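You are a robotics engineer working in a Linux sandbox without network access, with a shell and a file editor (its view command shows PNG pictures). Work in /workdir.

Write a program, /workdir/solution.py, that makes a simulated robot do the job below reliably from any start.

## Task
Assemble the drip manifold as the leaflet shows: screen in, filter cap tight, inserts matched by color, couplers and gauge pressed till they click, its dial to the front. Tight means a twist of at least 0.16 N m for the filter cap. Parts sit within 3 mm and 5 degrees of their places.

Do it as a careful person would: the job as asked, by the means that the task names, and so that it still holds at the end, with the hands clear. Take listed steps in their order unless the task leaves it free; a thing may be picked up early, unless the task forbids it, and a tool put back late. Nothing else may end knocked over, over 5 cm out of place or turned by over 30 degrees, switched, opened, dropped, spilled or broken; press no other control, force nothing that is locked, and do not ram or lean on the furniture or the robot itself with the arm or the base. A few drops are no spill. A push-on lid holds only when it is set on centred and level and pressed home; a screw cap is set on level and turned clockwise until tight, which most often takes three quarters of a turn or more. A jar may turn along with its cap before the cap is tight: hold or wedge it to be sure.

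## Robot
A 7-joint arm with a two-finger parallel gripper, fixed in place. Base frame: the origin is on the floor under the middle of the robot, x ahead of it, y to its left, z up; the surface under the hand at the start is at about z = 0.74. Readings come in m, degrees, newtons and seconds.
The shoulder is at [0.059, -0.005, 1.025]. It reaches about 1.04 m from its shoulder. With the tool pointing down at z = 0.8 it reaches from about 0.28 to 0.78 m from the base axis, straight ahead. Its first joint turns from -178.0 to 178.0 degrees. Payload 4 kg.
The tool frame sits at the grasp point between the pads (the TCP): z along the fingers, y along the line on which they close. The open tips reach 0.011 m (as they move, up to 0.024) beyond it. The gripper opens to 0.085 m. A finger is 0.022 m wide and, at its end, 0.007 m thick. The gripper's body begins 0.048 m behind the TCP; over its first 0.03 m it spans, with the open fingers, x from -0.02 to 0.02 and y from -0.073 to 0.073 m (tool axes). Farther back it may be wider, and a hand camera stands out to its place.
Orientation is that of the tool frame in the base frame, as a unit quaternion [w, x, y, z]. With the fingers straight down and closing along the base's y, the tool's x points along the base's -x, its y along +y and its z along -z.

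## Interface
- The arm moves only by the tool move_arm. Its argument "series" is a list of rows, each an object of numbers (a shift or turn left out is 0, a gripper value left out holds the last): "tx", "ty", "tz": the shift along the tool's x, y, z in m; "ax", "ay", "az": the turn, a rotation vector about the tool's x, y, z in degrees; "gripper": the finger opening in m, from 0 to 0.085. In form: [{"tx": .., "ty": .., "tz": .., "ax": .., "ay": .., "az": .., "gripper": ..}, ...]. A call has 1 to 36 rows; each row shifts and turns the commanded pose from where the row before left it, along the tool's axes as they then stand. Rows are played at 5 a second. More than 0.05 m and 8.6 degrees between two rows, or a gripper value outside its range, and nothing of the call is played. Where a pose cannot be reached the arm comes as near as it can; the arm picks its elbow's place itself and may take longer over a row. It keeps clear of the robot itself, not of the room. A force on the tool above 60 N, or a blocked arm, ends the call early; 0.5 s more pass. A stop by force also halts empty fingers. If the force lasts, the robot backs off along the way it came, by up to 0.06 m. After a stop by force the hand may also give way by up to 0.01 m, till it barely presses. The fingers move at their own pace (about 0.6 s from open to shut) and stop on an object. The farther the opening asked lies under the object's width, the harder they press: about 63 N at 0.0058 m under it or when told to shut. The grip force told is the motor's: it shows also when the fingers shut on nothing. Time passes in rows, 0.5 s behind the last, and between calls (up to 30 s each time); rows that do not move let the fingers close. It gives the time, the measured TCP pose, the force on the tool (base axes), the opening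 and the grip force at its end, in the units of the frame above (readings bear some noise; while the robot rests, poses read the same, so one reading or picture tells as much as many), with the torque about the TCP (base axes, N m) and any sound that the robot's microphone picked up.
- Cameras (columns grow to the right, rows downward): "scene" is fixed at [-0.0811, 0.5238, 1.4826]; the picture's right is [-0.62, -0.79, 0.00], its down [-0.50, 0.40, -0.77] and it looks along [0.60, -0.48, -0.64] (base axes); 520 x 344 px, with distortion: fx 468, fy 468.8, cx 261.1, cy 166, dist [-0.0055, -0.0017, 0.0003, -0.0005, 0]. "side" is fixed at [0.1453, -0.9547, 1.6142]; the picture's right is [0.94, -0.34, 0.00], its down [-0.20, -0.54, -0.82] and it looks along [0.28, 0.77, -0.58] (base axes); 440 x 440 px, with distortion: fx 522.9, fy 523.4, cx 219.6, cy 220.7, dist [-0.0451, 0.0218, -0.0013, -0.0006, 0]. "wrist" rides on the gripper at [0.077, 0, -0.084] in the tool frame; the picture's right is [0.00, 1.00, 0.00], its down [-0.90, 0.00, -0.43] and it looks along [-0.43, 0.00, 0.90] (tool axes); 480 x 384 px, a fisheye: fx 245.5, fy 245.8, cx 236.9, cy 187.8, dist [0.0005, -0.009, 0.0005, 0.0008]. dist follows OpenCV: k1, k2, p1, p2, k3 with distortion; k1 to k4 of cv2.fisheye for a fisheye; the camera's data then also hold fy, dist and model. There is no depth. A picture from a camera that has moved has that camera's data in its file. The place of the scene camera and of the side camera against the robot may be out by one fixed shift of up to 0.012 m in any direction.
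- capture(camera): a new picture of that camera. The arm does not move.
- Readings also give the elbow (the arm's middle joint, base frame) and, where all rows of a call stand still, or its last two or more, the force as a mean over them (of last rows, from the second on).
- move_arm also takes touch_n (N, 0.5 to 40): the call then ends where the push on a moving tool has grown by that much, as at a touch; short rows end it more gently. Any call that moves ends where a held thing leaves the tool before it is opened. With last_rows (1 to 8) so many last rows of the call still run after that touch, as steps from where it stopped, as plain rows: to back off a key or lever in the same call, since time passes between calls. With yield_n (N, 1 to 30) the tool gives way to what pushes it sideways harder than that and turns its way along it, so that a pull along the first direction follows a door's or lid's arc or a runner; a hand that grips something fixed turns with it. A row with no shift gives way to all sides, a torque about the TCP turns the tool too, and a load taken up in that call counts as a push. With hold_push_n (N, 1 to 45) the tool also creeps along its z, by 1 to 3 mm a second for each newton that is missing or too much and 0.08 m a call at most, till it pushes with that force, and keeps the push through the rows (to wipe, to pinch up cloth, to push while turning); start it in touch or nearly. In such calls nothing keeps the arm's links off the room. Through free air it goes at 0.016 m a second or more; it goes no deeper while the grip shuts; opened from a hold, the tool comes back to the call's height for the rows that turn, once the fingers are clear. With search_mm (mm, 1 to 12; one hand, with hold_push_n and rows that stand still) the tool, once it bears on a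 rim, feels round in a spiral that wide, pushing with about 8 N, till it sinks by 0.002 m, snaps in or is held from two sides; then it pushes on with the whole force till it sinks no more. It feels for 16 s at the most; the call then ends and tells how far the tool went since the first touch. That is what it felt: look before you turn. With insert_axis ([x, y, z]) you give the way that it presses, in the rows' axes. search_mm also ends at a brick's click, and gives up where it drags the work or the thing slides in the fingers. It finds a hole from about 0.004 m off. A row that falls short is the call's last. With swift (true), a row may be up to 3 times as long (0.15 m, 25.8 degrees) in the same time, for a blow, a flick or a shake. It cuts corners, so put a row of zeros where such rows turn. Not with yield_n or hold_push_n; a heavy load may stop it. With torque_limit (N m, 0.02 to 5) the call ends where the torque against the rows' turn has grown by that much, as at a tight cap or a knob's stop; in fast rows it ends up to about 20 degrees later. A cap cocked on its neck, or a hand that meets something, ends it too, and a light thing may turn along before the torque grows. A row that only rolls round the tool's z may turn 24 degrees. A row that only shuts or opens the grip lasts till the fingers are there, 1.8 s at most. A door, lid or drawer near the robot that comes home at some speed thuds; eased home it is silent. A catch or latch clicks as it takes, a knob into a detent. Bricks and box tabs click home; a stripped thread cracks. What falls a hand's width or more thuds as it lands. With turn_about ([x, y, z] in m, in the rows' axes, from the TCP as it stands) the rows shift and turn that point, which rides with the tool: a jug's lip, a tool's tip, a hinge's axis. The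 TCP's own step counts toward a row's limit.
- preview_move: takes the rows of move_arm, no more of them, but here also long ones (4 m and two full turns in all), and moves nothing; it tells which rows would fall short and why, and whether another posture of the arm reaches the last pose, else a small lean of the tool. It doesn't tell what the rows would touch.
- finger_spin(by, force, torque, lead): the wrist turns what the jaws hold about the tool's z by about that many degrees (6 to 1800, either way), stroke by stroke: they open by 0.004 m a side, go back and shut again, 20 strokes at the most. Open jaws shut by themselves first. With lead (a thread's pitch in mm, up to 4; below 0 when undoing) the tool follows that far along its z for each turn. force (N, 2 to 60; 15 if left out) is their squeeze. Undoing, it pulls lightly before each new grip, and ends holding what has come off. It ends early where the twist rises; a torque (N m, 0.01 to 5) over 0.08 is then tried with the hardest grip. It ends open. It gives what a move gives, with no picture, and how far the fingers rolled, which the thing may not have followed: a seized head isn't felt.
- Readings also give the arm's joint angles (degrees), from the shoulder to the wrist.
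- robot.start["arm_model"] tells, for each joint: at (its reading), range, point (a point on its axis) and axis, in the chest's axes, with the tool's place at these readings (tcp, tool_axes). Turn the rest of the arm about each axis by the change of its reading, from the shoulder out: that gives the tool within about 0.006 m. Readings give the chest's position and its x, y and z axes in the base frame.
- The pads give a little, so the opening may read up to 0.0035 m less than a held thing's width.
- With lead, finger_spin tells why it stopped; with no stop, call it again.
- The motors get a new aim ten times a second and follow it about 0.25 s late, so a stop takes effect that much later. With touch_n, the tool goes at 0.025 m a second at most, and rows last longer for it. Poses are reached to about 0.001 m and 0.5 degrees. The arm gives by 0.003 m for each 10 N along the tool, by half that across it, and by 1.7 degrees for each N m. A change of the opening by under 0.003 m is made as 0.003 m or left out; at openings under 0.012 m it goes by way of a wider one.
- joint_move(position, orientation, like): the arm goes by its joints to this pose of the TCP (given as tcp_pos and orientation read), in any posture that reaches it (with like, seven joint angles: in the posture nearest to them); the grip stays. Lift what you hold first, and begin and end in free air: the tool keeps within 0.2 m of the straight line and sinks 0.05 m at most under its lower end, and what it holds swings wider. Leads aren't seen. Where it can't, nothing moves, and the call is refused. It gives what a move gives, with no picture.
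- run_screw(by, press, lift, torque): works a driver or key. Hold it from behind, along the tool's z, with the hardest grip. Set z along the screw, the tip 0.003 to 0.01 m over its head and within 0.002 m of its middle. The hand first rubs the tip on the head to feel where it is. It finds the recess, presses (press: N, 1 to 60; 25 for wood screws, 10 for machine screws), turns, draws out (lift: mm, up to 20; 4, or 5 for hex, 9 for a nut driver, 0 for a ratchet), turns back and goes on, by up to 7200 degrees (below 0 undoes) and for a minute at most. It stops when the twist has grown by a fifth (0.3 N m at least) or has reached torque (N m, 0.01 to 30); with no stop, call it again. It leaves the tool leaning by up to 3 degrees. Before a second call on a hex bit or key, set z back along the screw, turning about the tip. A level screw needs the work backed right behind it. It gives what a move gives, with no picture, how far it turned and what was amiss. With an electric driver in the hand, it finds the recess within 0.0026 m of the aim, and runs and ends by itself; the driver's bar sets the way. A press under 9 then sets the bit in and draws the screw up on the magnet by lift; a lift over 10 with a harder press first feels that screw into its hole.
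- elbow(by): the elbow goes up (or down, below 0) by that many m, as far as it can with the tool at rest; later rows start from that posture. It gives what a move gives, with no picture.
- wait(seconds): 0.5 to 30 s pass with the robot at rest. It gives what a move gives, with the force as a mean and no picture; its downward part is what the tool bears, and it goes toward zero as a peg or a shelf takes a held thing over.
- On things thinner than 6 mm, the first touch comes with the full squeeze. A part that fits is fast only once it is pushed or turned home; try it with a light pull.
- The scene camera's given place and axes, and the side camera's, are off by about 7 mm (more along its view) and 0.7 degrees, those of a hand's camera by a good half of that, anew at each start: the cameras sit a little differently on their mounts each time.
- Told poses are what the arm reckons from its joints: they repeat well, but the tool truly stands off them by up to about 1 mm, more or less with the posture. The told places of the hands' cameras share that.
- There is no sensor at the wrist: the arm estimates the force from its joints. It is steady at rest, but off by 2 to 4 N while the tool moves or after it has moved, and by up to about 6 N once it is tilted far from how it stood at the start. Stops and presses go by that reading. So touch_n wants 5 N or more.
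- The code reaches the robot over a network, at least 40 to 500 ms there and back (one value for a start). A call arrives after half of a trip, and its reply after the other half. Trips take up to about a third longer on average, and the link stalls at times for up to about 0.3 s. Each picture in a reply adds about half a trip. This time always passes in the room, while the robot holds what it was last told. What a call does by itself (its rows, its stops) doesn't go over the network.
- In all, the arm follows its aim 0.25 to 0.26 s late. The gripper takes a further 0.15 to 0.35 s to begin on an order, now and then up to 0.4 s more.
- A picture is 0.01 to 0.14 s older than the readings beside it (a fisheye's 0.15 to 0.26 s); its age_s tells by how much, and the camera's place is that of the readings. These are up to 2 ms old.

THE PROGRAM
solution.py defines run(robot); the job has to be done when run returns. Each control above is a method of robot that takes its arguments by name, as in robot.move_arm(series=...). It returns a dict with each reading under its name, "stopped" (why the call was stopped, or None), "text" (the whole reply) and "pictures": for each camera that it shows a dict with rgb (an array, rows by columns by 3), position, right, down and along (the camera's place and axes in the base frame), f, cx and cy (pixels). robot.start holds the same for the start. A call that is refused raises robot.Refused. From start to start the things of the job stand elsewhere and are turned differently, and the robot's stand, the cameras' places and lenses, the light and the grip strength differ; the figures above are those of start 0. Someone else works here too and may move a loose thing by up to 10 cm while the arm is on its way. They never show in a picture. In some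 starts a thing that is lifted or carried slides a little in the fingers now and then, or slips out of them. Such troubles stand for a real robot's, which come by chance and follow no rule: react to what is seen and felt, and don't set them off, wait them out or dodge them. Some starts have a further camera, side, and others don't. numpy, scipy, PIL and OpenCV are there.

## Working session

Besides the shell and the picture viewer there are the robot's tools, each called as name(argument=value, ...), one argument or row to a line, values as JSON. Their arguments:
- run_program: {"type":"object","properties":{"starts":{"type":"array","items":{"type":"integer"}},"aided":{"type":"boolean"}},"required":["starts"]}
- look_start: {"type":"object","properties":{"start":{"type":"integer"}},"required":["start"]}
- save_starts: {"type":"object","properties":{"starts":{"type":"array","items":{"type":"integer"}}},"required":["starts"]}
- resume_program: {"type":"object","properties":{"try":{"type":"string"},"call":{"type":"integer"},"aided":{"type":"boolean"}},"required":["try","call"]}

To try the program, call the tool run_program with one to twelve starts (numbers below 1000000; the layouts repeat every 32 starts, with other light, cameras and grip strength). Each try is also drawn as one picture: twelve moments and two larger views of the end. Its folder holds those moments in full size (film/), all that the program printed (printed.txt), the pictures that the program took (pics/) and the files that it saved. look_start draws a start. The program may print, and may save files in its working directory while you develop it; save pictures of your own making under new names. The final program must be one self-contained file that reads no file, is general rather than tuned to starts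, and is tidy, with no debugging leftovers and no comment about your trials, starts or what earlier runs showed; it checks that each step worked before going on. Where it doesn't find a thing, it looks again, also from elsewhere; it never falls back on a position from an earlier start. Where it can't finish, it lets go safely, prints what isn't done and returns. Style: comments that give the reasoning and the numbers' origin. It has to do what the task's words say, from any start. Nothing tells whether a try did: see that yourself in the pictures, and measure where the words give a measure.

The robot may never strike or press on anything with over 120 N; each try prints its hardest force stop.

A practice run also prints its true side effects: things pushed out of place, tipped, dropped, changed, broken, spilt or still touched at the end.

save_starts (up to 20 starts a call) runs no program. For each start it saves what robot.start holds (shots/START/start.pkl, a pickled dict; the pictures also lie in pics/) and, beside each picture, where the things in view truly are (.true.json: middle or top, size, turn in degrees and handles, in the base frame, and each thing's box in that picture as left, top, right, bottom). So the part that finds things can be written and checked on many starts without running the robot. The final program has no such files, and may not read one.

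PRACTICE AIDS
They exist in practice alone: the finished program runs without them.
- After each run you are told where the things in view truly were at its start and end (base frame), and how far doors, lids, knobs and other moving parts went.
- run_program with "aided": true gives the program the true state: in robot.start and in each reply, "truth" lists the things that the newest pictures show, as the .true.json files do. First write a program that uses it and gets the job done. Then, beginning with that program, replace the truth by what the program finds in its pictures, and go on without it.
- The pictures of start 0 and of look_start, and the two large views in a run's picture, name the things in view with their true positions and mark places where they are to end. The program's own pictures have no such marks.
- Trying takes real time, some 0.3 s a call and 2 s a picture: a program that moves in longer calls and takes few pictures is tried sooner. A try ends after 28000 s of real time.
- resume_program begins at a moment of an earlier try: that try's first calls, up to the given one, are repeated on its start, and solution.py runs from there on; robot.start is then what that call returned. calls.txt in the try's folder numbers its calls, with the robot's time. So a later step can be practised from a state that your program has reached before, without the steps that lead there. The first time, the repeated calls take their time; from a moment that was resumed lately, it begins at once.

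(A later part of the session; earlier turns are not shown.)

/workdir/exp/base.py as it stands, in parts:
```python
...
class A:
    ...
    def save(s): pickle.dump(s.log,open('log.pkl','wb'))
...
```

View /workdir/runs/029_start25/film.png

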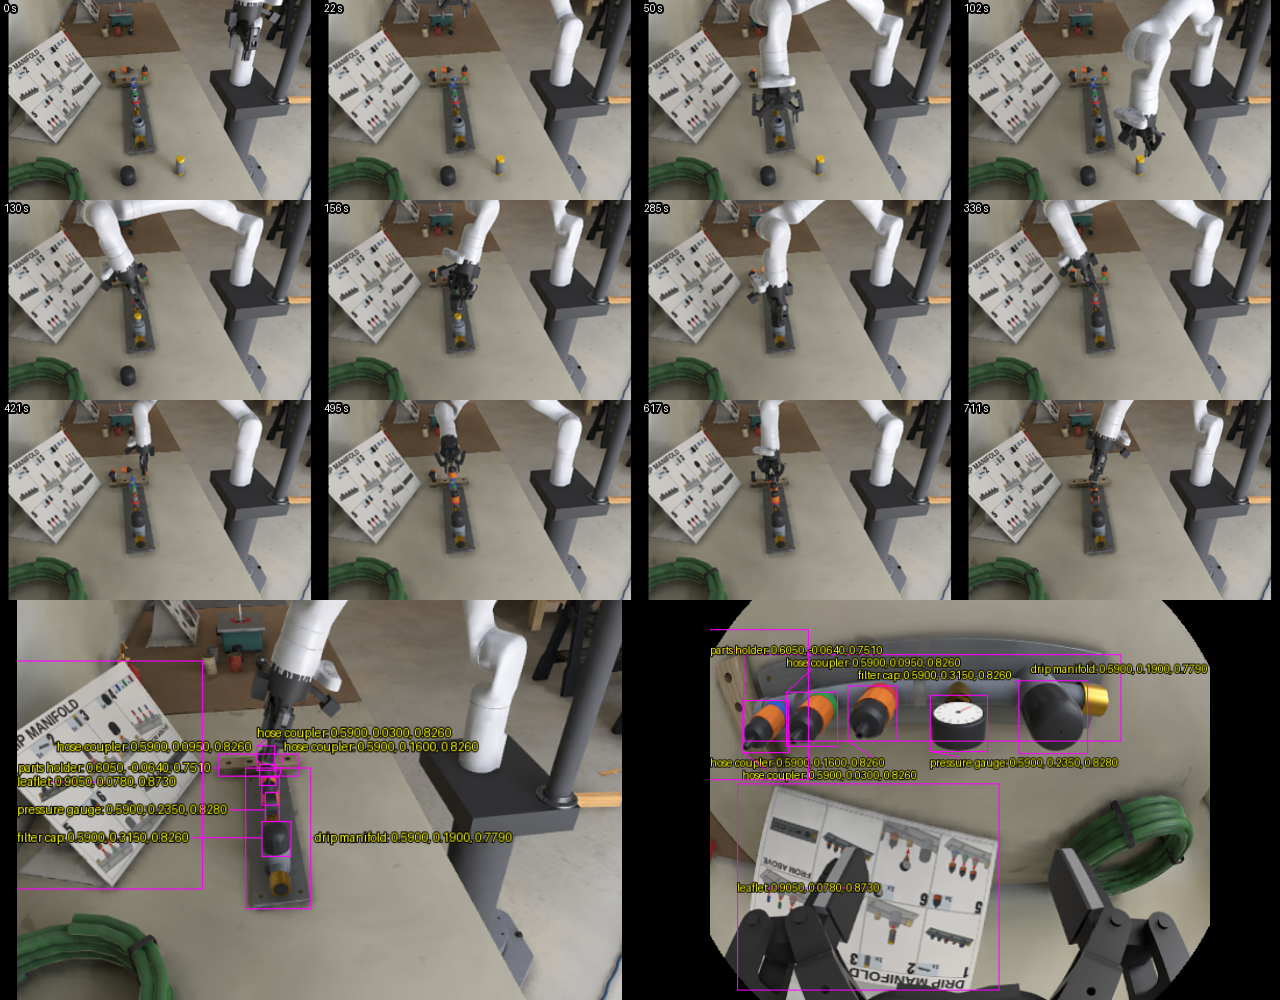

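run_program(
  starts=[26,27,28,29,30,31],
)

```text
start 26: the program ran to its end; ended at 661 s after 312 calls; force stops 0; side effects: none; picture: runs/030_start26/film.png
truly, at the start (base frame, m): filter screen middle [0.554, 0.488, 0.775], turned -104.0 degrees; red flow insert middle [0.661, -0.027, 0.761], turned -92.0 degrees; green flow insert middle [0.569, -0.024, 0.761], turned -92.0 degrees; blue flow insert middle [0.615, -0.025, 0.761], turned -92.0 degrees; filter cap middle [0.643, 0.529, 0.762], turned 18.0 degrees; pressure gauge middle [0.713, -0.028, 0.781], turned -92.0 degrees; hose coupler middle [0.431, -0.074, 0.768], turned -119.0 degrees; hose coupler middle [0.58, -0.14, 0.756], turned -141.0 degrees; hose coupler middle [0.75, -0.094, 0.768], turned -63.0 degrees; parts holder middle [0.641, -0.026, 0.751], turned -92.0 degrees; drip manifold middle [0.59, 0.24, 0.779], turned -90.0 degrees
truly, at the end (base frame, m): filter screen middle [0.59, 0.365, 0.807], turned -120.0 degrees; green flow insert middle [0.59, 0.145, 0.816], turned -76.0 degrees; blue flow insert middle [0.59, 0.08, 0.816], turned -77.0 degrees; filter cap middle [0.59, 0.365, 0.826], turned 8.0 degrees; pressure gauge middle [0.59, 0.285, 0.828], turned -91.0 degrees; hose coupler middle [0.59, 0.21, 0.826], turned -90.0 degrees; hose coupler middle [0.59, 0.145, 0.826], turned -171.0 degrees; hose coupler middle [0.59, 0.08, 0.826], turned 12.0 degrees; drip manifold middle [0.59, 0.24, 0.779], turned -90.0 degrees; leaflet middle [0.908, 0.161, 0.873], turned -88.0 degrees; parts holder middle [0.641, -0.026, 0.751], turned -92.0 degrees
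filter screen fitted
filter cap fitted
red insert fitted
green insert fitted
blue insert fitted
hose coupler fitted
hose coupler fitted
hose coupler fitted
pressure gauge fitted

start 27: the program ran to its end; ended at 818 s after 344 calls; force stops 0; side effects: none; picture: runs/030_start27/film.png
truly, at the start (base frame, m): filter screen middle [0.473, 0.526, 0.775], turned 151.0 degrees; red flow insert middle [0.556, -0.021, 0.761], turned -84.0 degrees; green flow insert middle [0.464, -0.031, 0.761], turned -84.0 degrees; blue flow insert middle [0.51, -0.026, 0.761], turned -84.0 degrees; filter cap middle [0.549, 0.56, 0.762], turned -92.0 degrees; pressure gauge middle [0.607, -0.015, 0.781], turned -84.0 degrees; hose coupler middle [0.419, -0.136, 0.756], turned 107.0 degrees; hose coupler middle [0.554, -0.185, 0.756], turned 133.0 degrees; hose coupler middle [0.658, -0.134, 0.756], turned -80.0 degrees; drip manifold middle [0.54, 0.24, 0.779], turned -90.0 degrees
truly, at the end (base frame, m): filter screen middle [0.54, 0.366, 0.807], turned 136.0 degrees; red flow insert middle [0.54, 0.21, 0.816], turned -53.0 degrees; green flow insert middle [0.54, 0.145, 0.816], turned -68.0 degrees; blue flow insert middle [0.54, 0.08, 0.816], turned -68.0 degrees; filter cap middle [0.54, 0.365, 0.826], turned -104.0 degrees; pressure gauge middle [0.54, 0.285, 0.828], turned -89.0 degrees; hose coupler middle [0.54, 0.21, 0.826], turned 29.0 degrees; hose coupler middle [0.54, 0.145, 0.826], turned 179.0 degrees; hose coupler middle [0.54, 0.08, 0.826], turned -166.0 degrees; drip manifold middle [0.54, 0.24, 0.779], turned -90.0 degrees; leaflet middle [0.849, 0.115, 0.873], turned -80.0 degrees; parts holder middle [0.535, -0.023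, 0.751], turned -84.0 degrees
filter screen fitted
filter cap fitted
red insert fitted
green insert fitted
blue insert fitted
hose coupler fitted
hose coupler fitted
hose coupler fitted
pressure gauge fitted

start 28: the program ran to its end; ended at 758 s after 300 calls; force stops 0; side effects: none; picture: runs/030_start28/film.png
truly, at the start (base frame, m): filter screen middle [0.57, 0.457, 0.775], turned 176.0 degrees; red flow insert middle [0.633, -0.132, 0.761], turned -93.0 degrees; green flow insert middle [0.541, -0.127, 0.761], turned -93.0 degrees; blue flow insert middle [0.587, -0.129, 0.761], turned -93.0 degrees; filter cap middle [0.629, 0.394, 0.762], turned -91.0 degrees; pressure gauge middle [0.685, -0.134, 0.781], turned -93.0 degrees; hose coupler middle [0.509, -0.223, 0.756], turned 159.0 degrees; hose coupler middle [0.569, -0.243, 0.768], turned -94.0 degrees; hose coupler middle [0.646, -0.216, 0.768], turned -73.0 degrees; drip manifold middle [0.59, 0.14, 0.779], turned -90.0 degrees; parts holder middle [0.613, -0.131, 0.751], turned -93.0 degrees
truly, at the end (base frame, m): filter screen middle [0.589, 0.265, 0.807], turned 161.0 degrees; red flow insert middle [0.59, 0.11, 0.816], turned -62.0 degrees; green flow insert middle [0.59, 0.045, 0.816], turned -77.0 degrees; blue flow insert middle [0.59, -0.02, 0.816], turned -77.0 degrees; filter cap middle [0.59, 0.265, 0.826], turned -105.0 degrees; pressure gauge middle [0.59, 0.185, 0.828], turned -91.0 degrees; hose coupler middle [0.59, 0.11, 0.826], turned 47.0 degrees; hose coupler middle [0.59, 0.045, 0.826], turned -5.0 degrees; hose coupler middle [0.59, -0.02, 0.826], turned -148.0 degrees; drip manifold middle [0.59, 0.14, 0.779], turned -90.0 degrees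; leaflet middle [0.891, -0.011, 0.873], turned -77.0 degrees; parts holder middle [0.612, -0.131, 0.751], turned -93.0 degrees
filter screen fitted
filter cap fitted
red insert fitted
green insert fitted
blue insert fitted
hose coupler fitted
hose coupler fitted
hose coupler fitted
pressure gauge fitted

start 29: the program ran to its end; ended at 753 s after 319 calls; force stops 0; side effects: none; picture: runs/030_start29/film.png
truly, at the start (base frame, m): filter screen middle [0.464, 0.279, 0.775], turned -50.0 degrees; red flow insert middle [0.621, -0.147, 0.761], turned -89.0 degrees; green flow insert middle [0.529, -0.148, 0.761], turned -89.0 degrees; blue flow insert middle [0.575, -0.148, 0.761], turned -89.0 degrees; filter cap middle [0.64, 0.406, 0.762], turned 24.0 degrees; pressure gauge middle [0.673, -0.147, 0.781], turned -89.0 degrees; hose coupler middle [0.461, -0.126, 0.768], turned -81.0 degrees; hose coupler middle [0.594, -0.255, 0.768], turned -102.0 degrees; hose coupler middle [0.698, -0.228, 0.768], turned -70.0 degrees; parts holder middle [0.601, -0.148, 0.751], turned -89.0 degrees
truly, at the end (base frame, m): filter screen middle [0.59, 0.266, 0.807], turned -50.0 degrees; red flow insert middle [0.59, 0.111, 0.816], turned -59.0 degrees; green flow insert middle [0.59, 0.045, 0.816], turned -74.0 degrees; blue flow insert middle [0.59, -0.02, 0.816], turned -74.0 degrees; filter cap middle [0.59, 0.266, 0.826], turned 27.0 degrees; pressure gauge middle [0.59, 0.186, 0.828], turned -89.0 degrees; hose coupler middle [0.59, 0.111, 0.826], turned -52.0 degrees; hose coupler middle [0.59, 0.046, 0.826], turned -11.0 degrees; hose coupler middle [0.59, -0.019, 0.826], turned -99.0 degrees; drip manifold middle [0.59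, 0.141, 0.779], turned -90.0 degrees; leaflet middle [0.881, 0.041, 0.873], turned -91.0 degrees; parts holder middle [0.601, -0.147, 0.751], turned -90.0 degrees
filter screen fitted
  the filter cap is not where it was
filter cap fitted
red insert fitted
green insert fitted
blue insert fitted
hose coupler fitted
hose coupler fitted
hose coupler fitted
pressure gauge fitted

start 30: the program ran to its end; ended at 755 s after 356 calls; force stops 0; side effects: none; picture: runs/030_start30/film.png
truly, at the start (base frame, m): filter screen middle [0.46, 0.343, 0.775], turned -65.0 degrees; red flow insert middle [0.634, -0.127, 0.761], turned -93.0 degrees; green flow insert middle [0.542, -0.121, 0.761], turned -93.0 degrees; blue flow insert middle [0.588, -0.124, 0.761], turned -93.0 degrees; filter cap middle [0.644, 0.411, 0.762], turned -98.0 degrees; pressure gauge middle [0.686, -0.13, 0.781], turned -93.0 degrees; hose coupler middle [0.455, -0.121, 0.756], turned -11.0 degrees; hose coupler middle [0.556, -0.214, 0.768], turned -56.0 degrees; hose coupler middle [0.725, -0.218, 0.756], turned -122.0 degrees; drip manifold middle [0.59, 0.14, 0.779], turned -90.0 degrees; parts holder middle [0.614, -0.125, 0.751], turned -93.0 degrees
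truly, at the end (base frame, m): filter screen middle [0.589, 0.266, 0.807], turned -80.0 degrees; red flow insert middle [0.59, 0.11, 0.816], turned -63.0 degrees; green flow insert middle [0.59, 0.045, 0.816], turned -78.0 degrees; blue flow insert middle [0.59, -0.02, 0.816], turned -78.0 degrees; filter cap middle [0.59, 0.265, 0.826], turned -95.0 degrees; pressure gauge middle [0.59, 0.185, 0.828], turned -89.0 degrees; hose coupler middle [0.59, 0.11, 0.826], turned 33.0 degrees; hose coupler middle [0.59, 0.045, 0.826], turned 33.0 degrees; hose coupler middle [0.59, -0.02, 0.826], turned -165.0 degrees; drip manifold middle [0.59, 0.14, 0.779], turned -90.0 degrees; leaflet middle [0.893, 0.063, 0.873], turned -82.0 degrees; parts holder middle [0.614, -0.125, 0.751], turned -93.0 degrees
filter screen fitted
filter cap fitted
red insert fitted
green insert fitted
blue insert fitted
  the hose coupler is not where it was
hose coupler fitted
hose coupler fitted
hose coupler fitted
pressure gauge fitted

start 31: the program ran to its end; ended at 830 s after 338 calls; force stops 0; side effects: none; picture: runs/030_start31/film.png
truly, at the start (base frame, m): filter screen middle [0.405, 0.372, 0.775], turned -91.0 degrees; red flow insert middle [0.555, -0.126, 0.761], turned -90.0 degrees; green flow insert middle [0.463, -0.127, 0.761], turned -90.0 degrees; blue flow insert middle [0.509, -0.126, 0.761], turned -90.0 degrees; filter cap middle [0.586, 0.447, 0.762], turned -87.0 degrees; pressure gauge middle [0.607, -0.126, 0.781], turned -90.0 degrees; hose coupler middle [0.453, -0.223, 0.756], turned 88.0 degrees; hose coupler middle [0.67, -0.147, 0.768], turned -103.0 degrees; hose coupler middle [0.73, -0.238, 0.756], turned 56.0 degrees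; drip manifold middle [0.54, 0.14, 0.779], turned -90.0 degrees
truly, at the end (base frame, m): filter screen middle [0.54, 0.265, 0.807], turned -105.0 degrees; red flow insert middle [0.54, 0.11, 0.816], turned -60.0 degrees; green flow insert middle [0.54, 0.045, 0.816], turned -74.0 degrees; blue flow insert middle [0.54, -0.02, 0.816], turned -75.0 degrees; filter cap middle [0.54, 0.265, 0.826], turned -100.0 degrees; pressure gauge middle [0.54, 0.185, 0.828], turned -90.0 degrees; hose coupler middle [0.54, 0.11, 0.826], turned 32.0 degrees; hose coupler middle [0.54, 0.045, 0.826], turned -13.0 degrees; hose coupler middle [0.54, -0.02, 0.826], turned -150.0 degrees; drip manifold middle [0.54, 0.14, 0.779], turned -90.0 degrees; leaflet middle [0.833, 0.058, 0.873], turned -92.0 degrees; parts holder middle [0.535, -0.126, 0.751], turned -90.0 degrees
filter screen fitted
filter cap fitted
red insert fitted
green insert fitted
blue insert fitted
hose coupler fitted
hose coupler fitted
hose coupler fitted
pressure gauge fitted
```

```bash
cd /workdir; ls runs/030_start26 runs/030_start26/pics | head -80; grep -n "capture" runs/030_start26/calls.txt | cut -c1-120 | tail -45; md5sum solution.py; cp solution.py final_solution.py
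```

```text
runs/030_start26:
calls.txt
film
film.png
pics
printed.txt
solution.py

runs/030_start26/pics:
000_scene.json
000_scene.png
000_side.json
000_side.png
000_wrist.json
000_wrist.png
008_wrist.json
008_wrist.png
012_wrist.json
012_wrist.png
016_wrist.json
016_wrist.png
020_wrist.json
020_wrist.png
023_wrist.json
023_wrist.png
027_wrist.json
027_wrist.png
030_wrist.json
030_wrist.png
034_wrist.json
034_wrist.png
038_wrist.json
038_wrist.png
041_wrist.json
041_wrist.png
045_wrist.json
045_wrist.png
048_wrist.json
048_wrist.png
054_wrist.json
054_wrist.png
059_wrist.json
059_wrist.png
065_wrist.json
065_wrist.png
075_wrist.json
075_wrist.png
081_wrist.json
081_wrist.png
086_wrist.json
086_wrist.png
093_wrist.json
093_wrist.png
102_wrist.json
102_wrist.png
108_wrist.json
108_wrist.png
112_wrist.json
112_wrist.png
126_wrist.json
126_wrist.png
133_wrist.json
133_wrist.png
137_wrist.json
137_wrist.png
143_wrist.json
143_wrist.png
154_wrist.json
154_wrist.png
159_wrist.json
159_wrist.png
163_wrist.json
163_wrist.png
169_wrist.json
169_wrist.png
180_wrist.json
180_wrist.png
185_wrist.json
185_wrist.png
189_wrist.json
34:34 61.4 s capture
37:37 65.9 s capture
40:40 68.9 s capture
44:44 107.8 s capture
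48:48 112.6 s capture
53:53 118.6 s capture
61:61 133.0 s capture
66:66 142.6 s capture
70:70 149.2 s capture
76:76 157.9 s capture
84:84 172.0 s capture
89:89 178.6 s capture
93:93 183.6 s capture
105:105 294.4 s capture
111:111 304.1 s capture
115:115 310.1 s capture
120:120 316.7 s capture
130:130 333.5 s capture
135:135 343.3 s capture
139:139 349.2 s capture
144:144 355.7 s capture
154:154 372.4 s capture
159:159 381.5 s capture
163:163 387.4 s capture
168:168 393.4 s capture
178:178 409.9 s capture
184:184 421.4 s capture
188:188 427.9 s capture
193:193 435.3 s capture
203:203 453.3 s capture
208:208 467.3 s capture
212:212 474.3 s capture
219:219 488.9 s capture
229:229 510.0 s capture
233:233 518.1 s capture
237:237 523.6 s capture
252:252 549.7 s capture
256:256 562.0 s capture
260:260 569.3 s capture
265:265 577.6 s capture
281:281 605.7 s capture
285:285 610.7 s capture
289:289 615.9 s capture
295:295 624.5 s capture
311:311 658.5 s capture
7cdd1858fd7ce02b8e03f6f34edb2e09  solution.py
```

View /workdir/runs/030_start26/film.png

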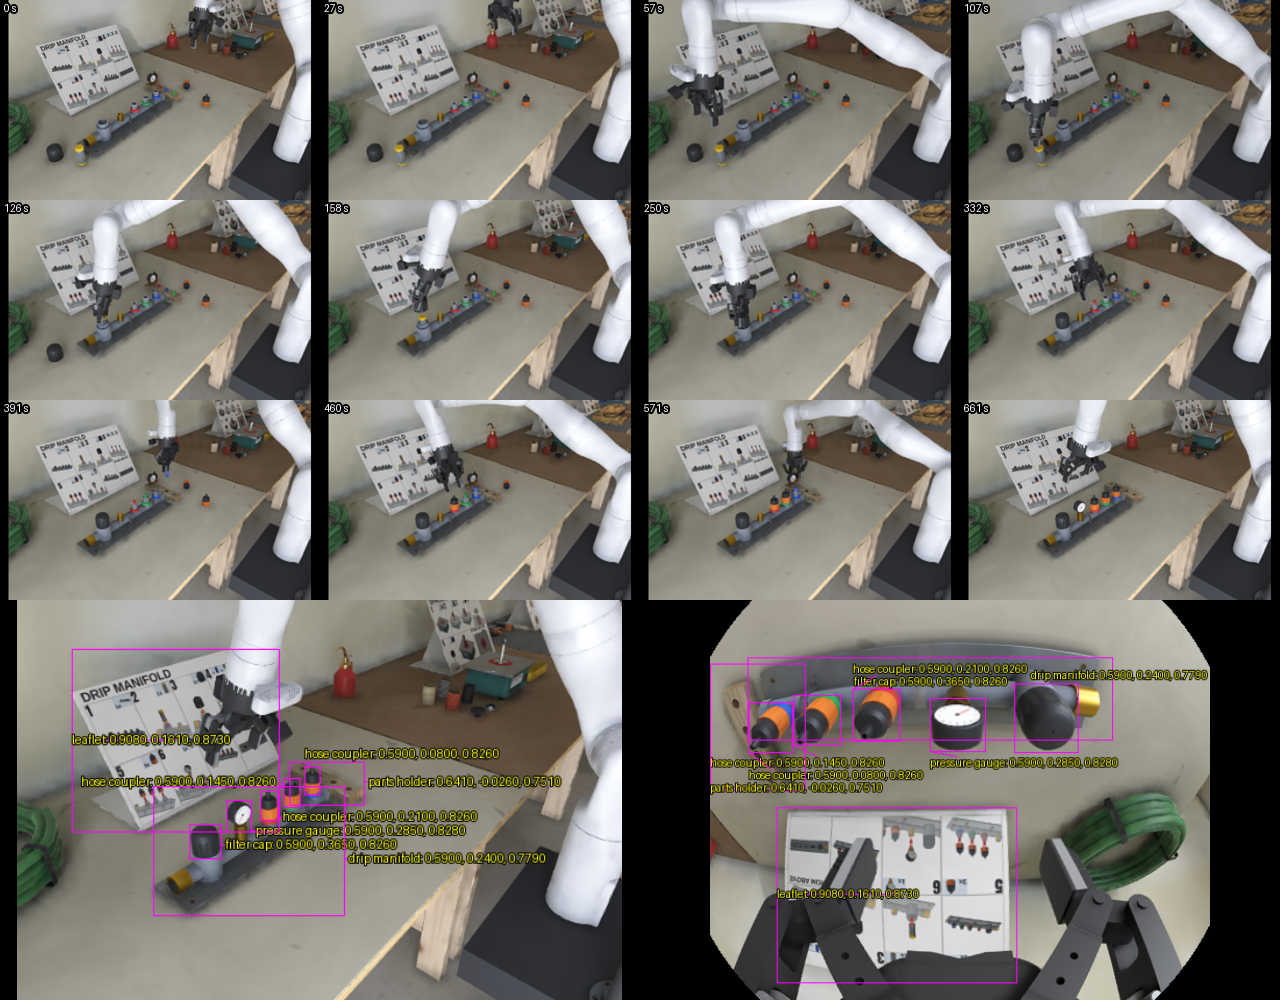

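```bash
cd /workdir; ls runs/030_start26/pics/*_wrist.png | tail -22 | xargs -n1 basename | tr '\n' ' '; python3 - <<'E'
from PIL import Image, ImageDraw
import glob,os
fs=sorted(glob.glob('runs/030_start26/pics/*_wrist.png'))
n=[int(os.path.basename(f)[:3]) for f in fs]
pick=[f for f,k in zip(fs,n) if k in (154,206,) ]
i=n.index(154)
sel=[fs[i],fs[i+8],fs[i+11],fs[i+12]]
im=Image.new('RGB',(960,768))
for j,f in enumerate(sel):
    a=Image.open(f); im.paste(a,(480*(j%2),384*(j//2))); ImageDraw.Draw(im).text((480*(j%2)+5,384*(j//2)+5),os.path.basename(f))
im.save('view/start26_red.png')
E
```

```text
189_wrist.png 195_wrist.png 205_wrist.png 212_wrist.png 216_wrist.png 221_wrist.png 232_wrist.png 238_wrist.png 242_wrist.png 250_wrist.png 260_wrist.png 265_wrist.png 269_wrist.png 285_wrist.png 289_wrist.png 293_wrist.png 299_wrist.png 316_wrist.png 320_wrist.png 324_wrist.png 330_wrist.png 347_wrist.png 
```

View /workdir/view/start26_red.png

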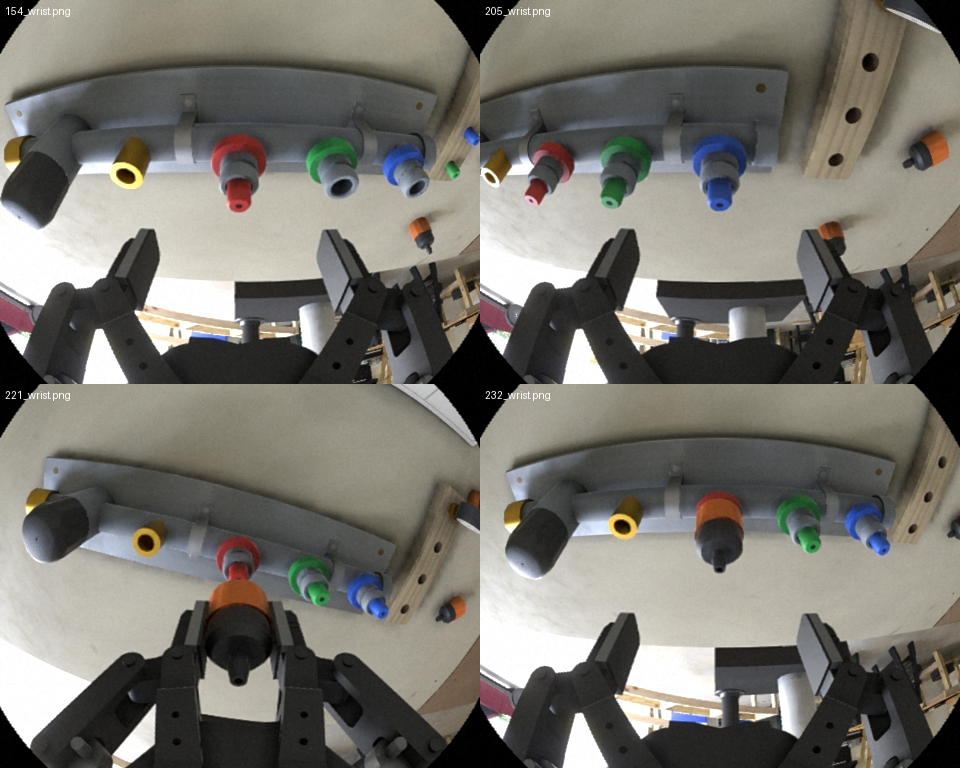

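run_program(
  starts=[1003,2148,31337,40962,55555,123457,271828,314159,500009,654321,777790,999983],
)

```text
start 1003: the program ran to its end; ended at 684 s after 332 calls; force stops 0; side effects: none; picture: runs/031_start1003/film.png
truly, at the start (base frame, m): filter screen middle [0.5, 0.384, 0.775], turned -80.0 degrees; red flow insert middle [0.655, -0.074, 0.761], turned -88.0 degrees; green flow insert middle [0.563, -0.077, 0.761], turned -88.0 degrees; blue flow insert middle [0.609, -0.076, 0.761], turned -88.0 degrees; filter cap middle [0.617, 0.517, 0.762], turned -11.0 degrees; pressure gauge middle [0.707, -0.073, 0.781], turned -88.0 degrees; hose coupler middle [0.517, -0.166, 0.756], turned 19.0 degrees; hose coupler middle [0.595, -0.163, 0.768], turned -103.0 degrees; hose coupler middle [0.771, -0.127, 0.768], turned -117.0 degrees; drip manifold middle [0.59, 0.19, 0.779], turned -90.0 degrees
truly, at the end (base frame, m): filter screen middle [0.59, 0.315, 0.807], turned -96.0 degrees; red flow insert middle [0.59, 0.161, 0.816], turned -73.0 degrees; green flow insert middle [0.59, 0.095, 0.816], turned -59.0 degrees; blue flow insert middle [0.59, 0.03, 0.816], turned -74.0 degrees; filter cap middle [0.59, 0.315, 0.826], turned -35.0 degrees; pressure gauge middle [0.59, 0.235, 0.828], turned -92.0 degrees; hose coupler middle [0.59, 0.16, 0.826], turned -45.0 degrees; hose coupler middle [0.59, 0.095, 0.826], turned -15.0 degrees; hose coupler middle [0.59, 0.03, 0.826], turned -58.0 degrees; drip manifold middle [0.59, 0.19, 0.779], turned -90.0 degrees; leaflet middle [0.926, 0.141, 0.873], turned -86.0 degrees; parts holder middle [0.634, -0.075, 0.751], turned -88.0 degrees
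filter screen fitted
filter cap fitted
red insert fitted
green insert fitted
blue insert fitted
hose coupler fitted
hose coupler fitted
hose coupler fitted
pressure gauge fitted

start 2148: the program ran to its end; ended at 1072 s after 442 calls; force stops 0; side effects: none; picture: runs/031_start2148/film.png
truly, at the start (base frame, m): filter screen middle [0.508, 0.425, 0.775], turned -66.0 degrees; red flow insert middle [0.661, -0.13, 0.761], turned -91.0 degrees; green flow insert middle [0.569, -0.128, 0.761], turned -91.0 degrees; blue flow insert middle [0.615, -0.129, 0.761], turned -91.0 degrees; filter cap middle [0.688, 0.444, 0.762], turned -68.0 degrees; pressure gauge middle [0.713, -0.131, 0.781], turned -91.0 degrees; hose coupler middle [0.555, -0.209, 0.756], turned -96.0 degrees; hose coupler middle [0.592, -0.266, 0.768], turned -97.0 degrees; hose coupler middle [0.741, -0.254, 0.756], turned -29.0 degrees; drip manifold middle [0.64, 0.14, 0.779], turned -90.0 degrees
truly, at the end (base frame, m): filter screen middle [0.64, 0.266, 0.807], turned -80.0 degrees; red flow insert middle [0.64, 0.11, 0.816], turned -61.0 degrees; green flow insert middle [0.64, 0.045, 0.816], turned -74.0 degrees; blue flow insert middle [0.64, -0.02, 0.816], turned -76.0 degrees; filter cap middle [0.64, 0.265, 0.826], turned -62.0 degrees; pressure gauge middle [0.656, 0.185, 0.818], turned -90.0 degrees; hose coupler middle [0.64, 0.11, 0.826], turned 29.0 degrees; hose coupler middle [0.64, 0.045, 0.826], turned -12.0 degrees; hose coupler middle [0.64, -0.02, 0.826], turned -169.0 degrees; drip manifold middle [0.64, 0.14, 0.779], turned -90.0 degrees
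filter screen fitted
filter cap fitted
red insert fitted
green insert fitted
blue insert fitted
hose coupler fitted
hose coupler fitted
hose coupler fitted
Stopped, as the pressure gauge was not found. Not done: pressure gauge.

start 31337: the program ran to its end; ended at 651 s after 285 calls; force stops 0; side effects: none; picture: runs/031_start31337/film.png
truly, at the start (base frame, m): filter screen middle [0.625, 0.238, 0.775], turned -82.0 degrees; red flow insert middle [0.51, -0.181, 0.761], turned -82.0 degrees; green flow insert middle [0.418, -0.194, 0.761], turned -82.0 degrees; blue flow insert middle [0.464, -0.187, 0.761], turned -82.0 degrees; filter cap middle [0.588, 0.348, 0.762], turned -102.0 degrees; pressure gauge middle [0.561, -0.174, 0.781], turned -82.0 degrees; hose coupler middle [0.446, -0.275, 0.768], turned -107.0 degrees; hose coupler middle [0.658, -0.143, 0.768], turned -114.0 degrees; hose coupler middle [0.699, -0.271, 0.768], turned -109.0 degrees; drip manifold middle [0.54, 0.09, 0.779], turned -90.0 degrees
truly, at the end (base frame, m): filter screen middle [0.54, 0.216, 0.807], turned -81.0 degrees; red flow insert middle [0.54, 0.06, 0.816], turned -70.0 degrees; green flow insert middle [0.54, -0.005, 0.816], turned -51.0 degrees; blue flow insert middle [0.54, -0.07, 0.816], turned -64.0 degrees; filter cap middle [0.54, 0.215, 0.826], turned -99.0 degrees; pressure gauge middle [0.54, 0.135, 0.828], turned -92.0 degrees; hose coupler middle [0.54, 0.06, 0.826], turned -75.0 degrees; hose coupler middle [0.54, -0.005, 0.826], turned -159.0 degrees; hose coupler middle [0.54, -0.07, 0.826], turned -138.0 degrees; drip manifold middle [0.54, 0.09, 0.779], turned -90.0 degrees; leaflet middle [0.838, 0.003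, 0.873], turned -79.0 degrees; parts holder middle [0.489, -0.184, 0.751], turned -82.0 degrees
filter screen fitted
filter cap fitted
red insert fitted
green insert fitted
blue insert fitted
hose coupler fitted
hose coupler fitted
hose coupler fitted
pressure gauge fitted

start 40962: the program ran to its end; ended at 829 s after 381 calls; force stops 0; side effects: none; picture: runs/031_start40962/film.png
truly, at the start (base frame, m): filter screen middle [0.541, 0.429, 0.775], turned 55.0 degrees; red flow insert middle [0.7, -0.032, 0.761], turned -90.0 degrees; green flow insert middle [0.608, -0.032, 0.761], turned -90.0 degrees; blue flow insert middle [0.654, -0.032, 0.761], turned -90.0 degrees; filter cap middle [0.699, 0.517, 0.762], turned -87.0 degrees; pressure gauge middle [0.752, -0.032, 0.781], turned -90.0 degrees; hose coupler middle [0.54, -0.109, 0.768], turned -83.0 degrees; hose coupler middle [0.644, -0.117, 0.756], turned 127.0 degrees; hose coupler middle [0.752, -0.128, 0.756], turned 177.0 degrees; drip manifold middle [0.64, 0.24, 0.779], turned -90.0 degrees; parts holder middle [0.68, -0.032, 0.751], turned -90.0 degrees
truly, at the end (base frame, m): filter screen middle [0.641, 0.366, 0.807], turned 40.0 degrees; red flow insert middle [0.641, 0.21, 0.816], turned -76.0 degrees; green flow insert middle [0.64, 0.145, 0.816], turned -52.0 degrees; blue flow insert middle [0.64, 0.08, 0.816], turned -75.0 degrees; filter cap middle [0.64, 0.365, 0.826], turned -99.0 degrees; pressure gauge middle [0.64, 0.285, 0.828], turned -91.0 degrees; hose coupler middle [0.64, 0.21, 0.826], turned -57.0 degrees; hose coupler middle [0.64, 0.145, 0.826], turned -177.0 degrees; hose coupler middle [0.64, 0.08, 0.826], turned -164.0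 degrees; drip manifold middle [0.64, 0.24, 0.779], turned -90.0 degrees; leaflet middle [0.967, 0.148, 0.873], turned -100.0 degrees; parts holder middle [0.679, -0.032, 0.751], turned -90.0 degrees
filter screen fitted
filter cap fitted
red insert fitted
green insert fitted
blue insert fitted
hose coupler fitted
hose coupler fitted
hose coupler fitted
pressure gauge fitted

start 55555: the program ran to its end; ended at 800 s after 351 calls; force stops 0; side effects: none; picture: runs/031_start55555/film.png
truly, at the start (base frame, m): filter screen middle [0.469, 0.442, 0.775], turned -102.0 degrees; red flow insert middle [0.649, -0.023, 0.761], turned -86.0 degrees; green flow insert middle [0.557, -0.029, 0.761], turned -86.0 degrees; blue flow insert middle [0.603, -0.026, 0.761], turned -86.0 degrees; filter cap middle [0.636, 0.556, 0.762], turned -120.0 degrees; pressure gauge middle [0.701, -0.02, 0.781], turned -86.0 degrees; hose coupler middle [0.464, -0.037, 0.768], turned -77.0 degrees; hose coupler middle [0.536, -0.114, 0.768], turned -61.0 degrees; hose coupler middle [0.665, -0.131, 0.756], turned -115.0 degrees; parts holder middle [0.629, -0.024, 0.751], turned -86.0 degrees; drip manifold middle [0.59, 0.24, 0.779], turned -90.0 degrees
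truly, at the end (base frame, m): filter screen middle [0.59, 0.366, 0.807], turned -117.0 degrees; red flow insert middle [0.59, 0.21, 0.816], turned -49.0 degrees; green flow insert middle [0.591, 0.145, 0.816], turned -71.0 degrees; blue flow insert middle [0.59, 0.08, 0.816], turned -70.0 degrees; filter cap middle [0.59, 0.365, 0.826], turned -147.0 degrees; pressure gauge middle [0.59, 0.285, 0.828], turned -89.0 degrees; hose coupler middle [0.59, 0.21, 0.826], turned -58.0 degrees; hose coupler middle [0.59, 0.145, 0.826], turned 15.0 degrees; hose coupler middle [0.59, 0.08, 0.826], turned -21.0 degrees; drip manifold middle [0.59, 0.24, 0.779], turned -90.0 degrees; leaflet middle [0.893, 0.159, 0.873], turned -76.0 degrees; parts holder middle [0.628, -0.024, 0.751], turned -86.0 degrees
filter screen fitted
filter cap fitted
red insert fitted
green insert fitted
blue insert fitted
hose coupler fitted
hose coupler fitted
  the hose coupler is not in the fingers as it should be
hose coupler fitted
pressure gauge fitted

start 123457: the program ran to its end; ended at 629 s after 308 calls; force stops 0; side effects: none; picture: runs/031_start123457/film.png
truly, at the start (base frame, m): filter screen middle [0.458, 0.407, 0.775], turned -82.0 degrees; red flow insert middle [0.597, -0.134, 0.761], turned -83.0 degrees; green flow insert middle [0.506, -0.145, 0.761], turned -83.0 degrees; blue flow insert middle [0.552, -0.139, 0.761], turned -83.0 degrees; filter cap middle [0.629, 0.399, 0.762], turned -174.0 degrees; pressure gauge middle [0.649, -0.128, 0.781], turned -83.0 degrees; hose coupler middle [0.457, -0.236, 0.768], turned -85.0 degrees; hose coupler middle [0.64, -0.239, 0.768], turned -89.0 degrees; hose coupler middle [0.705, -0.273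, 0.756], turned -96.0 degrees; parts holder middle [0.577, -0.136, 0.751], turned -83.0 degrees; drip manifold middle [0.59, 0.14, 0.779], turned -90.0 degrees; leaflet middle [0.865, 0.045, 0.873], turned -98.0 degrees
truly, at the end (base frame, m): filter screen middle [0.589, 0.265, 0.807], turned -98.0 degrees; red flow insert middle [0.59, 0.11, 0.816], turned -55.0 degrees; green flow insert middle [0.59, 0.045, 0.816], turned -69.0 degrees; blue flow insert middle [0.59, -0.02, 0.816], turned -69.0 degrees; filter cap middle [0.59, 0.265, 0.826], turned 174.0 degrees; pressure gauge middle [0.59, 0.185, 0.828], turned -91.0 degrees; hose coupler middle [0.59, 0.11, 0.826], turned -41.0 degrees; hose coupler middle [0.59, 0.045, 0.826], turned 1.0 degrees; hose coupler middle [0.59, -0.02, 0.826], turned 180.0 degrees; drip manifold middle [0.59, 0.14, 0.779], turned -90.0 degrees; leaflet middle [0.865, 0.045, 0.873], turned -98.0 degrees; parts holder middle [0.577, -0.136, 0.751], turned -83.0 degrees
filter screen fitted
filter cap fitted
red insert fitted
green insert fitted
blue insert fitted
hose coupler fitted
hose coupler fitted
hose coupler fitted
pressure gauge fitted

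start 271828: the program ran to its end; ended at 670 s after 294 calls; force stops 0; side effects: none; picture: runs/031_start271828/film.png
truly, at the start (base frame, m): filter screen middle [0.639, 0.267, 0.775], turned 159.0 degrees; red flow insert middle [0.614, -0.123, 0.761], turned -96.0 degrees; green flow insert middle [0.523, -0.114, 0.761], turned -96.0 degrees; blue flow insert middle [0.569, -0.118, 0.761], turned -96.0 degrees; filter cap middle [0.57, 0.455, 0.762], turned -102.0 degrees; pressure gauge middle [0.666, -0.128, 0.781], turned -96.0 degrees; hose coupler middle [0.459, -0.138, 0.768], turned -100.0 degrees; hose coupler middle [0.557, -0.226, 0.768], turned -118.0 degrees; hose coupler middle [0.644, -0.213, 0.756], turned -15.0 degrees; drip manifold middle [0.54, 0.14, 0.779], turned -90.0 degrees; parts holder middle [0.595, -0.121, 0.751], turned -96.0 degrees; leaflet middle [0.809, 0.003, 0.873], turned -91.0 degrees
truly, at the end (base frame, m): filter screen middle [0.541, 0.265, 0.807], turned 160.0 degrees; red flow insert middle [0.54, 0.11, 0.816], turned -65.0 degrees; green flow insert middle [0.54, 0.045, 0.816], turned -80.0 degrees; blue flow insert middle [0.541, -0.02, 0.816], turned -80.0 degrees; filter cap middle [0.54, 0.265, 0.826], turned -112.0 degrees; pressure gauge middle [0.54, 0.185, 0.828], turned -91.0 degrees; hose coupler middle [0.54, 0.11, 0.826], turned -70.0 degrees; hose coupler middle [0.54, 0.045, 0.826], turned -27.0 degrees; hose coupler middle [0.54, -0.02, 0.826], turned -148.0 degrees; drip manifold middle [0.54, 0.14, 0.779], turned -90.0 degrees; leaflet middle [0.809, 0.003, 0.873], turned -91.0 degrees; parts holder middle [0.594, -0.121, 0.751], turned -96.0 degrees
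filter screen fitted
filter cap fitted
red insert fitted
green insert fitted
blue insert fitted
hose coupler fitted
hose coupler fitted
hose coupler fitted
pressure gauge fitted

start 314159: the program ran to its end; ended at 897 s after 386 calls; force stops 0; side effects: none; picture: runs/031_start314159/film.png
truly, at the start (base frame, m): filter screen middle [0.525, 0.397, 0.775], turned -18.0 degrees; red flow insert middle [0.705, -0.124, 0.761], turned -94.0 degrees; green flow insert middle [0.613, -0.117, 0.761], turned -94.0 degrees; blue flow insert middle [0.659, -0.121, 0.761], turned -94.0 degrees; filter cap middle [0.671, 0.412, 0.762], turned -86.0 degrees; pressure gauge middle [0.757, -0.128, 0.781], turned -94.0 degrees; hose coupler middle [0.587, -0.224, 0.768], turned -61.0 degrees; hose coupler middle [0.67, -0.233, 0.756], turned 24.0 degrees; hose coupler middle [0.738, -0.198, 0.768], turned -65.0 degrees; drip manifold middle [0.64, 0.14, 0.779], turned -90.0 degrees
truly, at the end (base frame, m): filter screen middle [0.64, 0.265, 0.807], turned -34.0 degrees; red flow insert middle [0.64, 0.111, 0.816], turned -64.0 degrees; green flow insert middle [0.64, 0.045, 0.816], turned -78.0 degrees; blue flow insert middle [0.64, -0.02, 0.816], turned -78.0 degrees; filter cap middle [0.64, 0.265, 0.826], turned -84.0 degrees; pressure gauge middle [0.64, 0.185, 0.828], turned -88.0 degrees; hose coupler middle [0.64, 0.11, 0.826], turned -18.0 degrees; hose coupler middle [0.64, 0.045, 0.826], turned 145.0 degrees; hose coupler middle [0.64, -0.02, 0.826], turned 56.0 degrees; drip manifold middle [0.64, 0.14, 0.779], turned -90.0 degrees; leaflet middle [0.924, -0.003, 0.873], turned -83.0 degrees; parts holder middle [0.684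, -0.123, 0.751], turned -94.0 degrees
filter screen fitted
filter cap fitted
red insert fitted
green insert fitted
blue insert fitted
hose coupler fitted
hose coupler fitted
hose coupler fitted
pressure gauge fitted

start 500009: the program ran to its end; ended at 640 s after 279 calls; force stops 0; side effects: none; picture: runs/031_start500009/film.png
truly, at the start (base frame, m): filter screen middle [0.625, 0.238, 0.775], turned -82.0 degrees; red flow insert middle [0.51, -0.181, 0.761], turned -82.0 degrees; green flow insert middle [0.418, -0.194, 0.761], turned -82.0 degrees; blue flow insert middle [0.464, -0.187, 0.761], turned -82.0 degrees; filter cap middle [0.588, 0.348, 0.762], turned -102.0 degrees; pressure gauge middle [0.561, -0.174, 0.781], turned -82.0 degrees; hose coupler middle [0.446, -0.275, 0.768], turned -107.0 degrees; hose coupler middle [0.658, -0.143, 0.768], turned -114.0 degrees; hose coupler middle [0.699, -0.271, 0.768], turned -109.0 degrees; parts holder middle [0.49, -0.184, 0.751], turned -82.0 degrees
truly, at the end (base frame, m): filter screen middle [0.539, 0.215, 0.807], turned -82.0 degrees; red flow insert middle [0.54, 0.06, 0.816], turned -68.0 degrees; green flow insert middle [0.54, -0.005, 0.816], turned -52.0 degrees; blue flow insert middle [0.54, -0.07, 0.816], turned -66.0 degrees; filter cap middle [0.54, 0.215, 0.826], turned -99.0 degrees; pressure gauge middle [0.54, 0.135, 0.828], turned -90.0 degrees; hose coupler middle [0.54, 0.06, 0.826], turned -75.0 degrees; hose coupler middle [0.54, -0.005, 0.826], turned -159.0 degrees; hose coupler middle [0.54, -0.07, 0.826], turned -137.0 degrees; drip manifold middle [0.54, 0.09, 0.779], turned -90.0 degrees; leaflet middle [0.838, 0.003, 0.873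], turned -79.0 degrees; parts holder middle [0.49, -0.184, 0.751], turned -82.0 degrees
filter screen fitted
filter cap fitted
red insert fitted
green insert fitted
blue insert fitted
hose coupler fitted
hose coupler fitted
hose coupler fitted
pressure gauge fitted

start 654321: the program ran to its end; ended at 630 s after 300 calls; force stops 0; side effects: none; picture: runs/031_start654321/film.png
truly, at the start (base frame, m): filter screen middle [0.416, 0.375, 0.775], turned 112.0 degrees; red flow insert middle [0.667, -0.024, 0.761], turned -81.0 degrees; green flow insert middle [0.576, -0.038, 0.761], turned -81.0 degrees; blue flow insert middle [0.622, -0.031, 0.761], turned -81.0 degrees; filter cap middle [0.568, 0.543, 0.762], turned -97.0 degrees; pressure gauge middle [0.719, -0.016, 0.781], turned -81.0 degrees; hose coupler middle [0.38, -0.078, 0.768], turned -73.0 degrees; hose coupler middle [0.543, -0.153, 0.768], turned -100.0 degrees; hose coupler middle [0.637, -0.16, 0.768], turned -112.0 degrees; drip manifold middle [0.54, 0.24, 0.779], turned -90.0 degrees; parts holder middle [0.647, -0.027, 0.751], turned -81.0 degrees
truly, at the end (base frame, m): filter screen middle [0.539, 0.365, 0.807], turned 98.0 degrees; red flow insert middle [0.54, 0.21, 0.816], turned -49.0 degrees; green flow insert middle [0.54, 0.146, 0.816], turned -65.0 degrees; blue flow insert middle [0.54, 0.081, 0.816], turned -66.0 degrees; filter cap middle [0.54, 0.365, 0.826], turned -107.0 degrees; pressure gauge middle [0.54, 0.285, 0.828], turned -90.0 degrees; hose coupler middle [0.54, 0.21, 0.826], turned -28.0 degrees; hose coupler middle [0.54, 0.145, 0.826], turned -24.0 degrees; hose coupler middle [0.54, 0.08, 0.826], turned -38.0 degrees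; drip manifold middle [0.54, 0.24, 0.779], turned -90.0 degrees; leaflet middle [0.866, 0.177, 0.873], turned -91.0 degrees; parts holder middle [0.647, -0.027, 0.751], turned -81.0 degrees
filter screen fitted
filter cap fitted
red insert fitted
green insert fitted
blue insert fitted
hose coupler fitted
hose coupler fitted
hose coupler fitted
pressure gauge fitted

start 777790: the program ran to its end; ended at 757 s after 336 calls; force stops 0; side effects: none; picture: runs/031_start777790/film.png
truly, at the start (base frame, m): filter screen middle [0.46, 0.343, 0.775], turned -65.0 degrees; red flow insert middle [0.634, -0.127, 0.761], turned -93.0 degrees; green flow insert middle [0.542, -0.121, 0.761], turned -93.0 degrees; blue flow insert middle [0.588, -0.124, 0.761], turned -93.0 degrees; filter cap middle [0.644, 0.411, 0.762], turned -98.0 degrees; pressure gauge middle [0.686, -0.13, 0.781], turned -93.0 degrees; hose coupler middle [0.455, -0.121, 0.756], turned -11.0 degrees; hose coupler middle [0.556, -0.214, 0.768], turned -56.0 degrees; hose coupler middle [0.725, -0.218, 0.756], turned -122.0 degrees; drip manifold middle [0.59, 0.14, 0.779], turned -90.0 degrees
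truly, at the end (base frame, m): filter screen middle [0.59, 0.265, 0.807], turned -77.0 degrees; red flow insert middle [0.59, 0.11, 0.816], turned -63.0 degrees; green flow insert middle [0.59, 0.045, 0.816], turned -78.0 degrees; blue flow insert middle [0.59, -0.02, 0.816], turned -78.0 degrees; filter cap middle [0.589, 0.265, 0.826], turned -100.0 degrees; pressure gauge middle [0.59, 0.185, 0.828], turned -91.0 degrees; hose coupler middle [0.59, 0.11, 0.826], turned 29.0 degrees; hose coupler middle [0.59, 0.045, 0.826], turned 34.0 degrees; hose coupler middle [0.59, -0.02, 0.826], turned -163.0 degrees; drip manifold middle [0.59, 0.14, 0.779], turned -90.0 degrees; leaflet middle [0.893, 0.063, 0.873], turned -82.0 degrees; parts holder middle [0.614, -0.125, 0.751], turned -93.0 degrees
filter screen fitted
filter cap fitted
red insert fitted
green insert fitted
blue insert fitted
hose coupler fitted
hose coupler fitted
hose coupler fitted
pressure gauge fitted

start 999983: the program ran to its end; ended at 1062 s after 443 calls; force stops 0; side effects: none; picture: runs/031_start999983/film.png
truly, at the start (base frame, m): filter screen middle [0.525, 0.397, 0.775], turned -18.0 degrees; red flow insert middle [0.705, -0.124, 0.761], turned -94.0 degrees; green flow insert middle [0.613, -0.117, 0.761], turned -94.0 degrees; blue flow insert middle [0.659, -0.121, 0.761], turned -94.0 degrees; filter cap middle [0.671, 0.412, 0.762], turned -86.0 degrees; pressure gauge middle [0.757, -0.128, 0.781], turned -94.0 degrees; hose coupler middle [0.587, -0.224, 0.768], turned -61.0 degrees; hose coupler middle [0.67, -0.233, 0.756], turned 24.0 degrees; hose coupler middle [0.738, -0.198, 0.768], turned -65.0 degrees; drip manifold middle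 [0.64, 0.14, 0.779], turned -90.0 degrees; parts holder middle [0.685, -0.123, 0.751], turned -94.0 degrees
truly, at the end (base frame, m): filter screen middle [0.64, 0.266, 0.807], turned -33.0 degrees; red flow insert middle [0.64, 0.11, 0.816], turned -63.0 degrees; green flow insert middle [0.64, 0.045, 0.816], turned -76.0 degrees; blue flow insert middle [0.64, -0.02, 0.816], turned -79.0 degrees; filter cap middle [0.64, 0.265, 0.826], turned -83.0 degrees; pressure gauge middle [0.64, 0.185, 0.828], turned -91.0 degrees; hose coupler middle [0.64, 0.11, 0.826], turned -77.0 degrees; hose coupler middle [0.64, 0.045, 0.826], turned 153.0 degrees; hose coupler middle [0.64, -0.02, 0.826], turned -51.0 degrees; drip manifold middle [0.64, 0.14, 0.779], turned -90.0 degrees; leaflet middle [0.924, -0.003, 0.873], turned -83.0 degrees; parts holder middle [0.684, -0.123, 0.751], turned -94.0 degrees
filter screen fitted
filter cap fitted
red insert fitted
green insert fitted
blue insert fitted
  the hose coupler is not in the fingers as it should be
hose coupler fitted
hose coupler fitted
hose coupler fitted
pressure gauge fitted
```

```bash
cd /workdir; sed -n '290,385p' runs/031_start2148/calls.txt | cut -c1-170; ls runs/031_start2148/pics/*_wrist.png | tail -40 | xargs -n1 basename | tr '\n' ' '
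```

```text
290 654.4 s move_arm
291 656.1 s joint_move
292 668.4 s joint_move
293 669.5 s wait
294 669.6 s capture
295 670.9 s move_arm
296 674.5 s move_arm
297 676.1 s move_arm
298 677.5 s move_arm
299 679.1 s move_arm
300 682.3 s joint_move
301 683.4 s wait
302 683.5 s capture
303 686.4 s move_arm
304 690.2 s joint_move
305 691.3 s wait
306 691.5 s capture
307 692.6 s move_arm
308 696.0 s move_arm
309 697.1 s wait
310 697.2 s capture
311 698.9 s move_arm
312 701.5 s move_arm
313 703.3 s move_arm
314 704.7 s move_arm
315 706.2 s move_arm
316 707.2 s move_arm
317 708.8 s move_arm
318 710.3 s move_arm
319 713.0 s move_arm
320 714.8 s move_arm
321 715.8 s move_arm
322 717.6 s move_arm
323 721.4 s joint_move
324 722.5 s wait
325 722.6 s capture
326 724.4 s move_arm
327 726.5 s joint_move
328 727.5 s joint_move
329 728.6 s wait
330 728.8 s capture
331 729.9 s move_arm
332 732.7 s move_arm
333 733.8 s wait
334 733.9 s capture
335 735.4 s move_arm
336 737.0 s move_arm
337 738.1 s joint_move
338 740.3 s joint_move
339 741.2 s joint_move
340 742.3 s wait
341 742.4 s capture
342 743.8 s move_arm
343 747.2 s move_arm
344 749.8 s move_arm
345 751.6 s move_arm
346 753.5 s move_arm
347 754.7 s move_arm
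348 755.8 s move_arm
349 757.4 s move_arm
350 759.0 s move_arm
351 760.2 s move_arm
352 762.1 s move_arm
353 771.3 s joint_move
354 772.4 s wait
355 772.5 s capture
356 787.9 s joint_move
357 789.0 s wait
358 789.1 s capture
359 801.5 s joint_move
360 802.6 s wait
361 802.8 s capture
362 804.2 s move_arm
363 813.9 s joint_move
364 815.0 s wait
365 815.1 s capture
366 820.9 s joint_move
367 822.0 s wait
368 822.2 s capture
369 827.7 s joint_move
370 829.0 s wait
371 829.1 s capture
372 835.2 s move_arm
373 845.5 s joint_move
374 846.6 s wait
375 846.7 s capture
376 852.4 s joint_move
377 853.5 s wait
378 853.6 s capture
379 859.5 s joint_move
380 860.6 s wait
381 860.9 s capture
382 866.3 s move_arm
383 877.9 s joint_move
384 879.0 s wait
385 879.1 s capture
296_wrist.png 302_wrist.png 313_wrist.png 318_wrist.png 322_wrist.png 330_wrist.png 338_wrist.png 342_wrist.png 346_wrist.png 362_wrist.png 367_wrist.png 371_wrist.png 379_wrist.png 393_wrist.png 397_wrist.png 400_wrist.png 404_wrist.png 407_wrist.png 410_wrist.png 415_wrist.png 418_wrist.png 421_wrist.png 425_wrist.png 429_wrist.png 432_wrist.png 436_wrist.png 439_wrist.png 442_wrist.png 447_wrist.png 450_wrist.png 453_wrist.png 457_wrist.png 460_wrist.png 464_wrist.png 468_wrist.png 471_wrist.png 474_wrist.png 479_wrist.png 482_wrist.png 485_wrist.png 
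```

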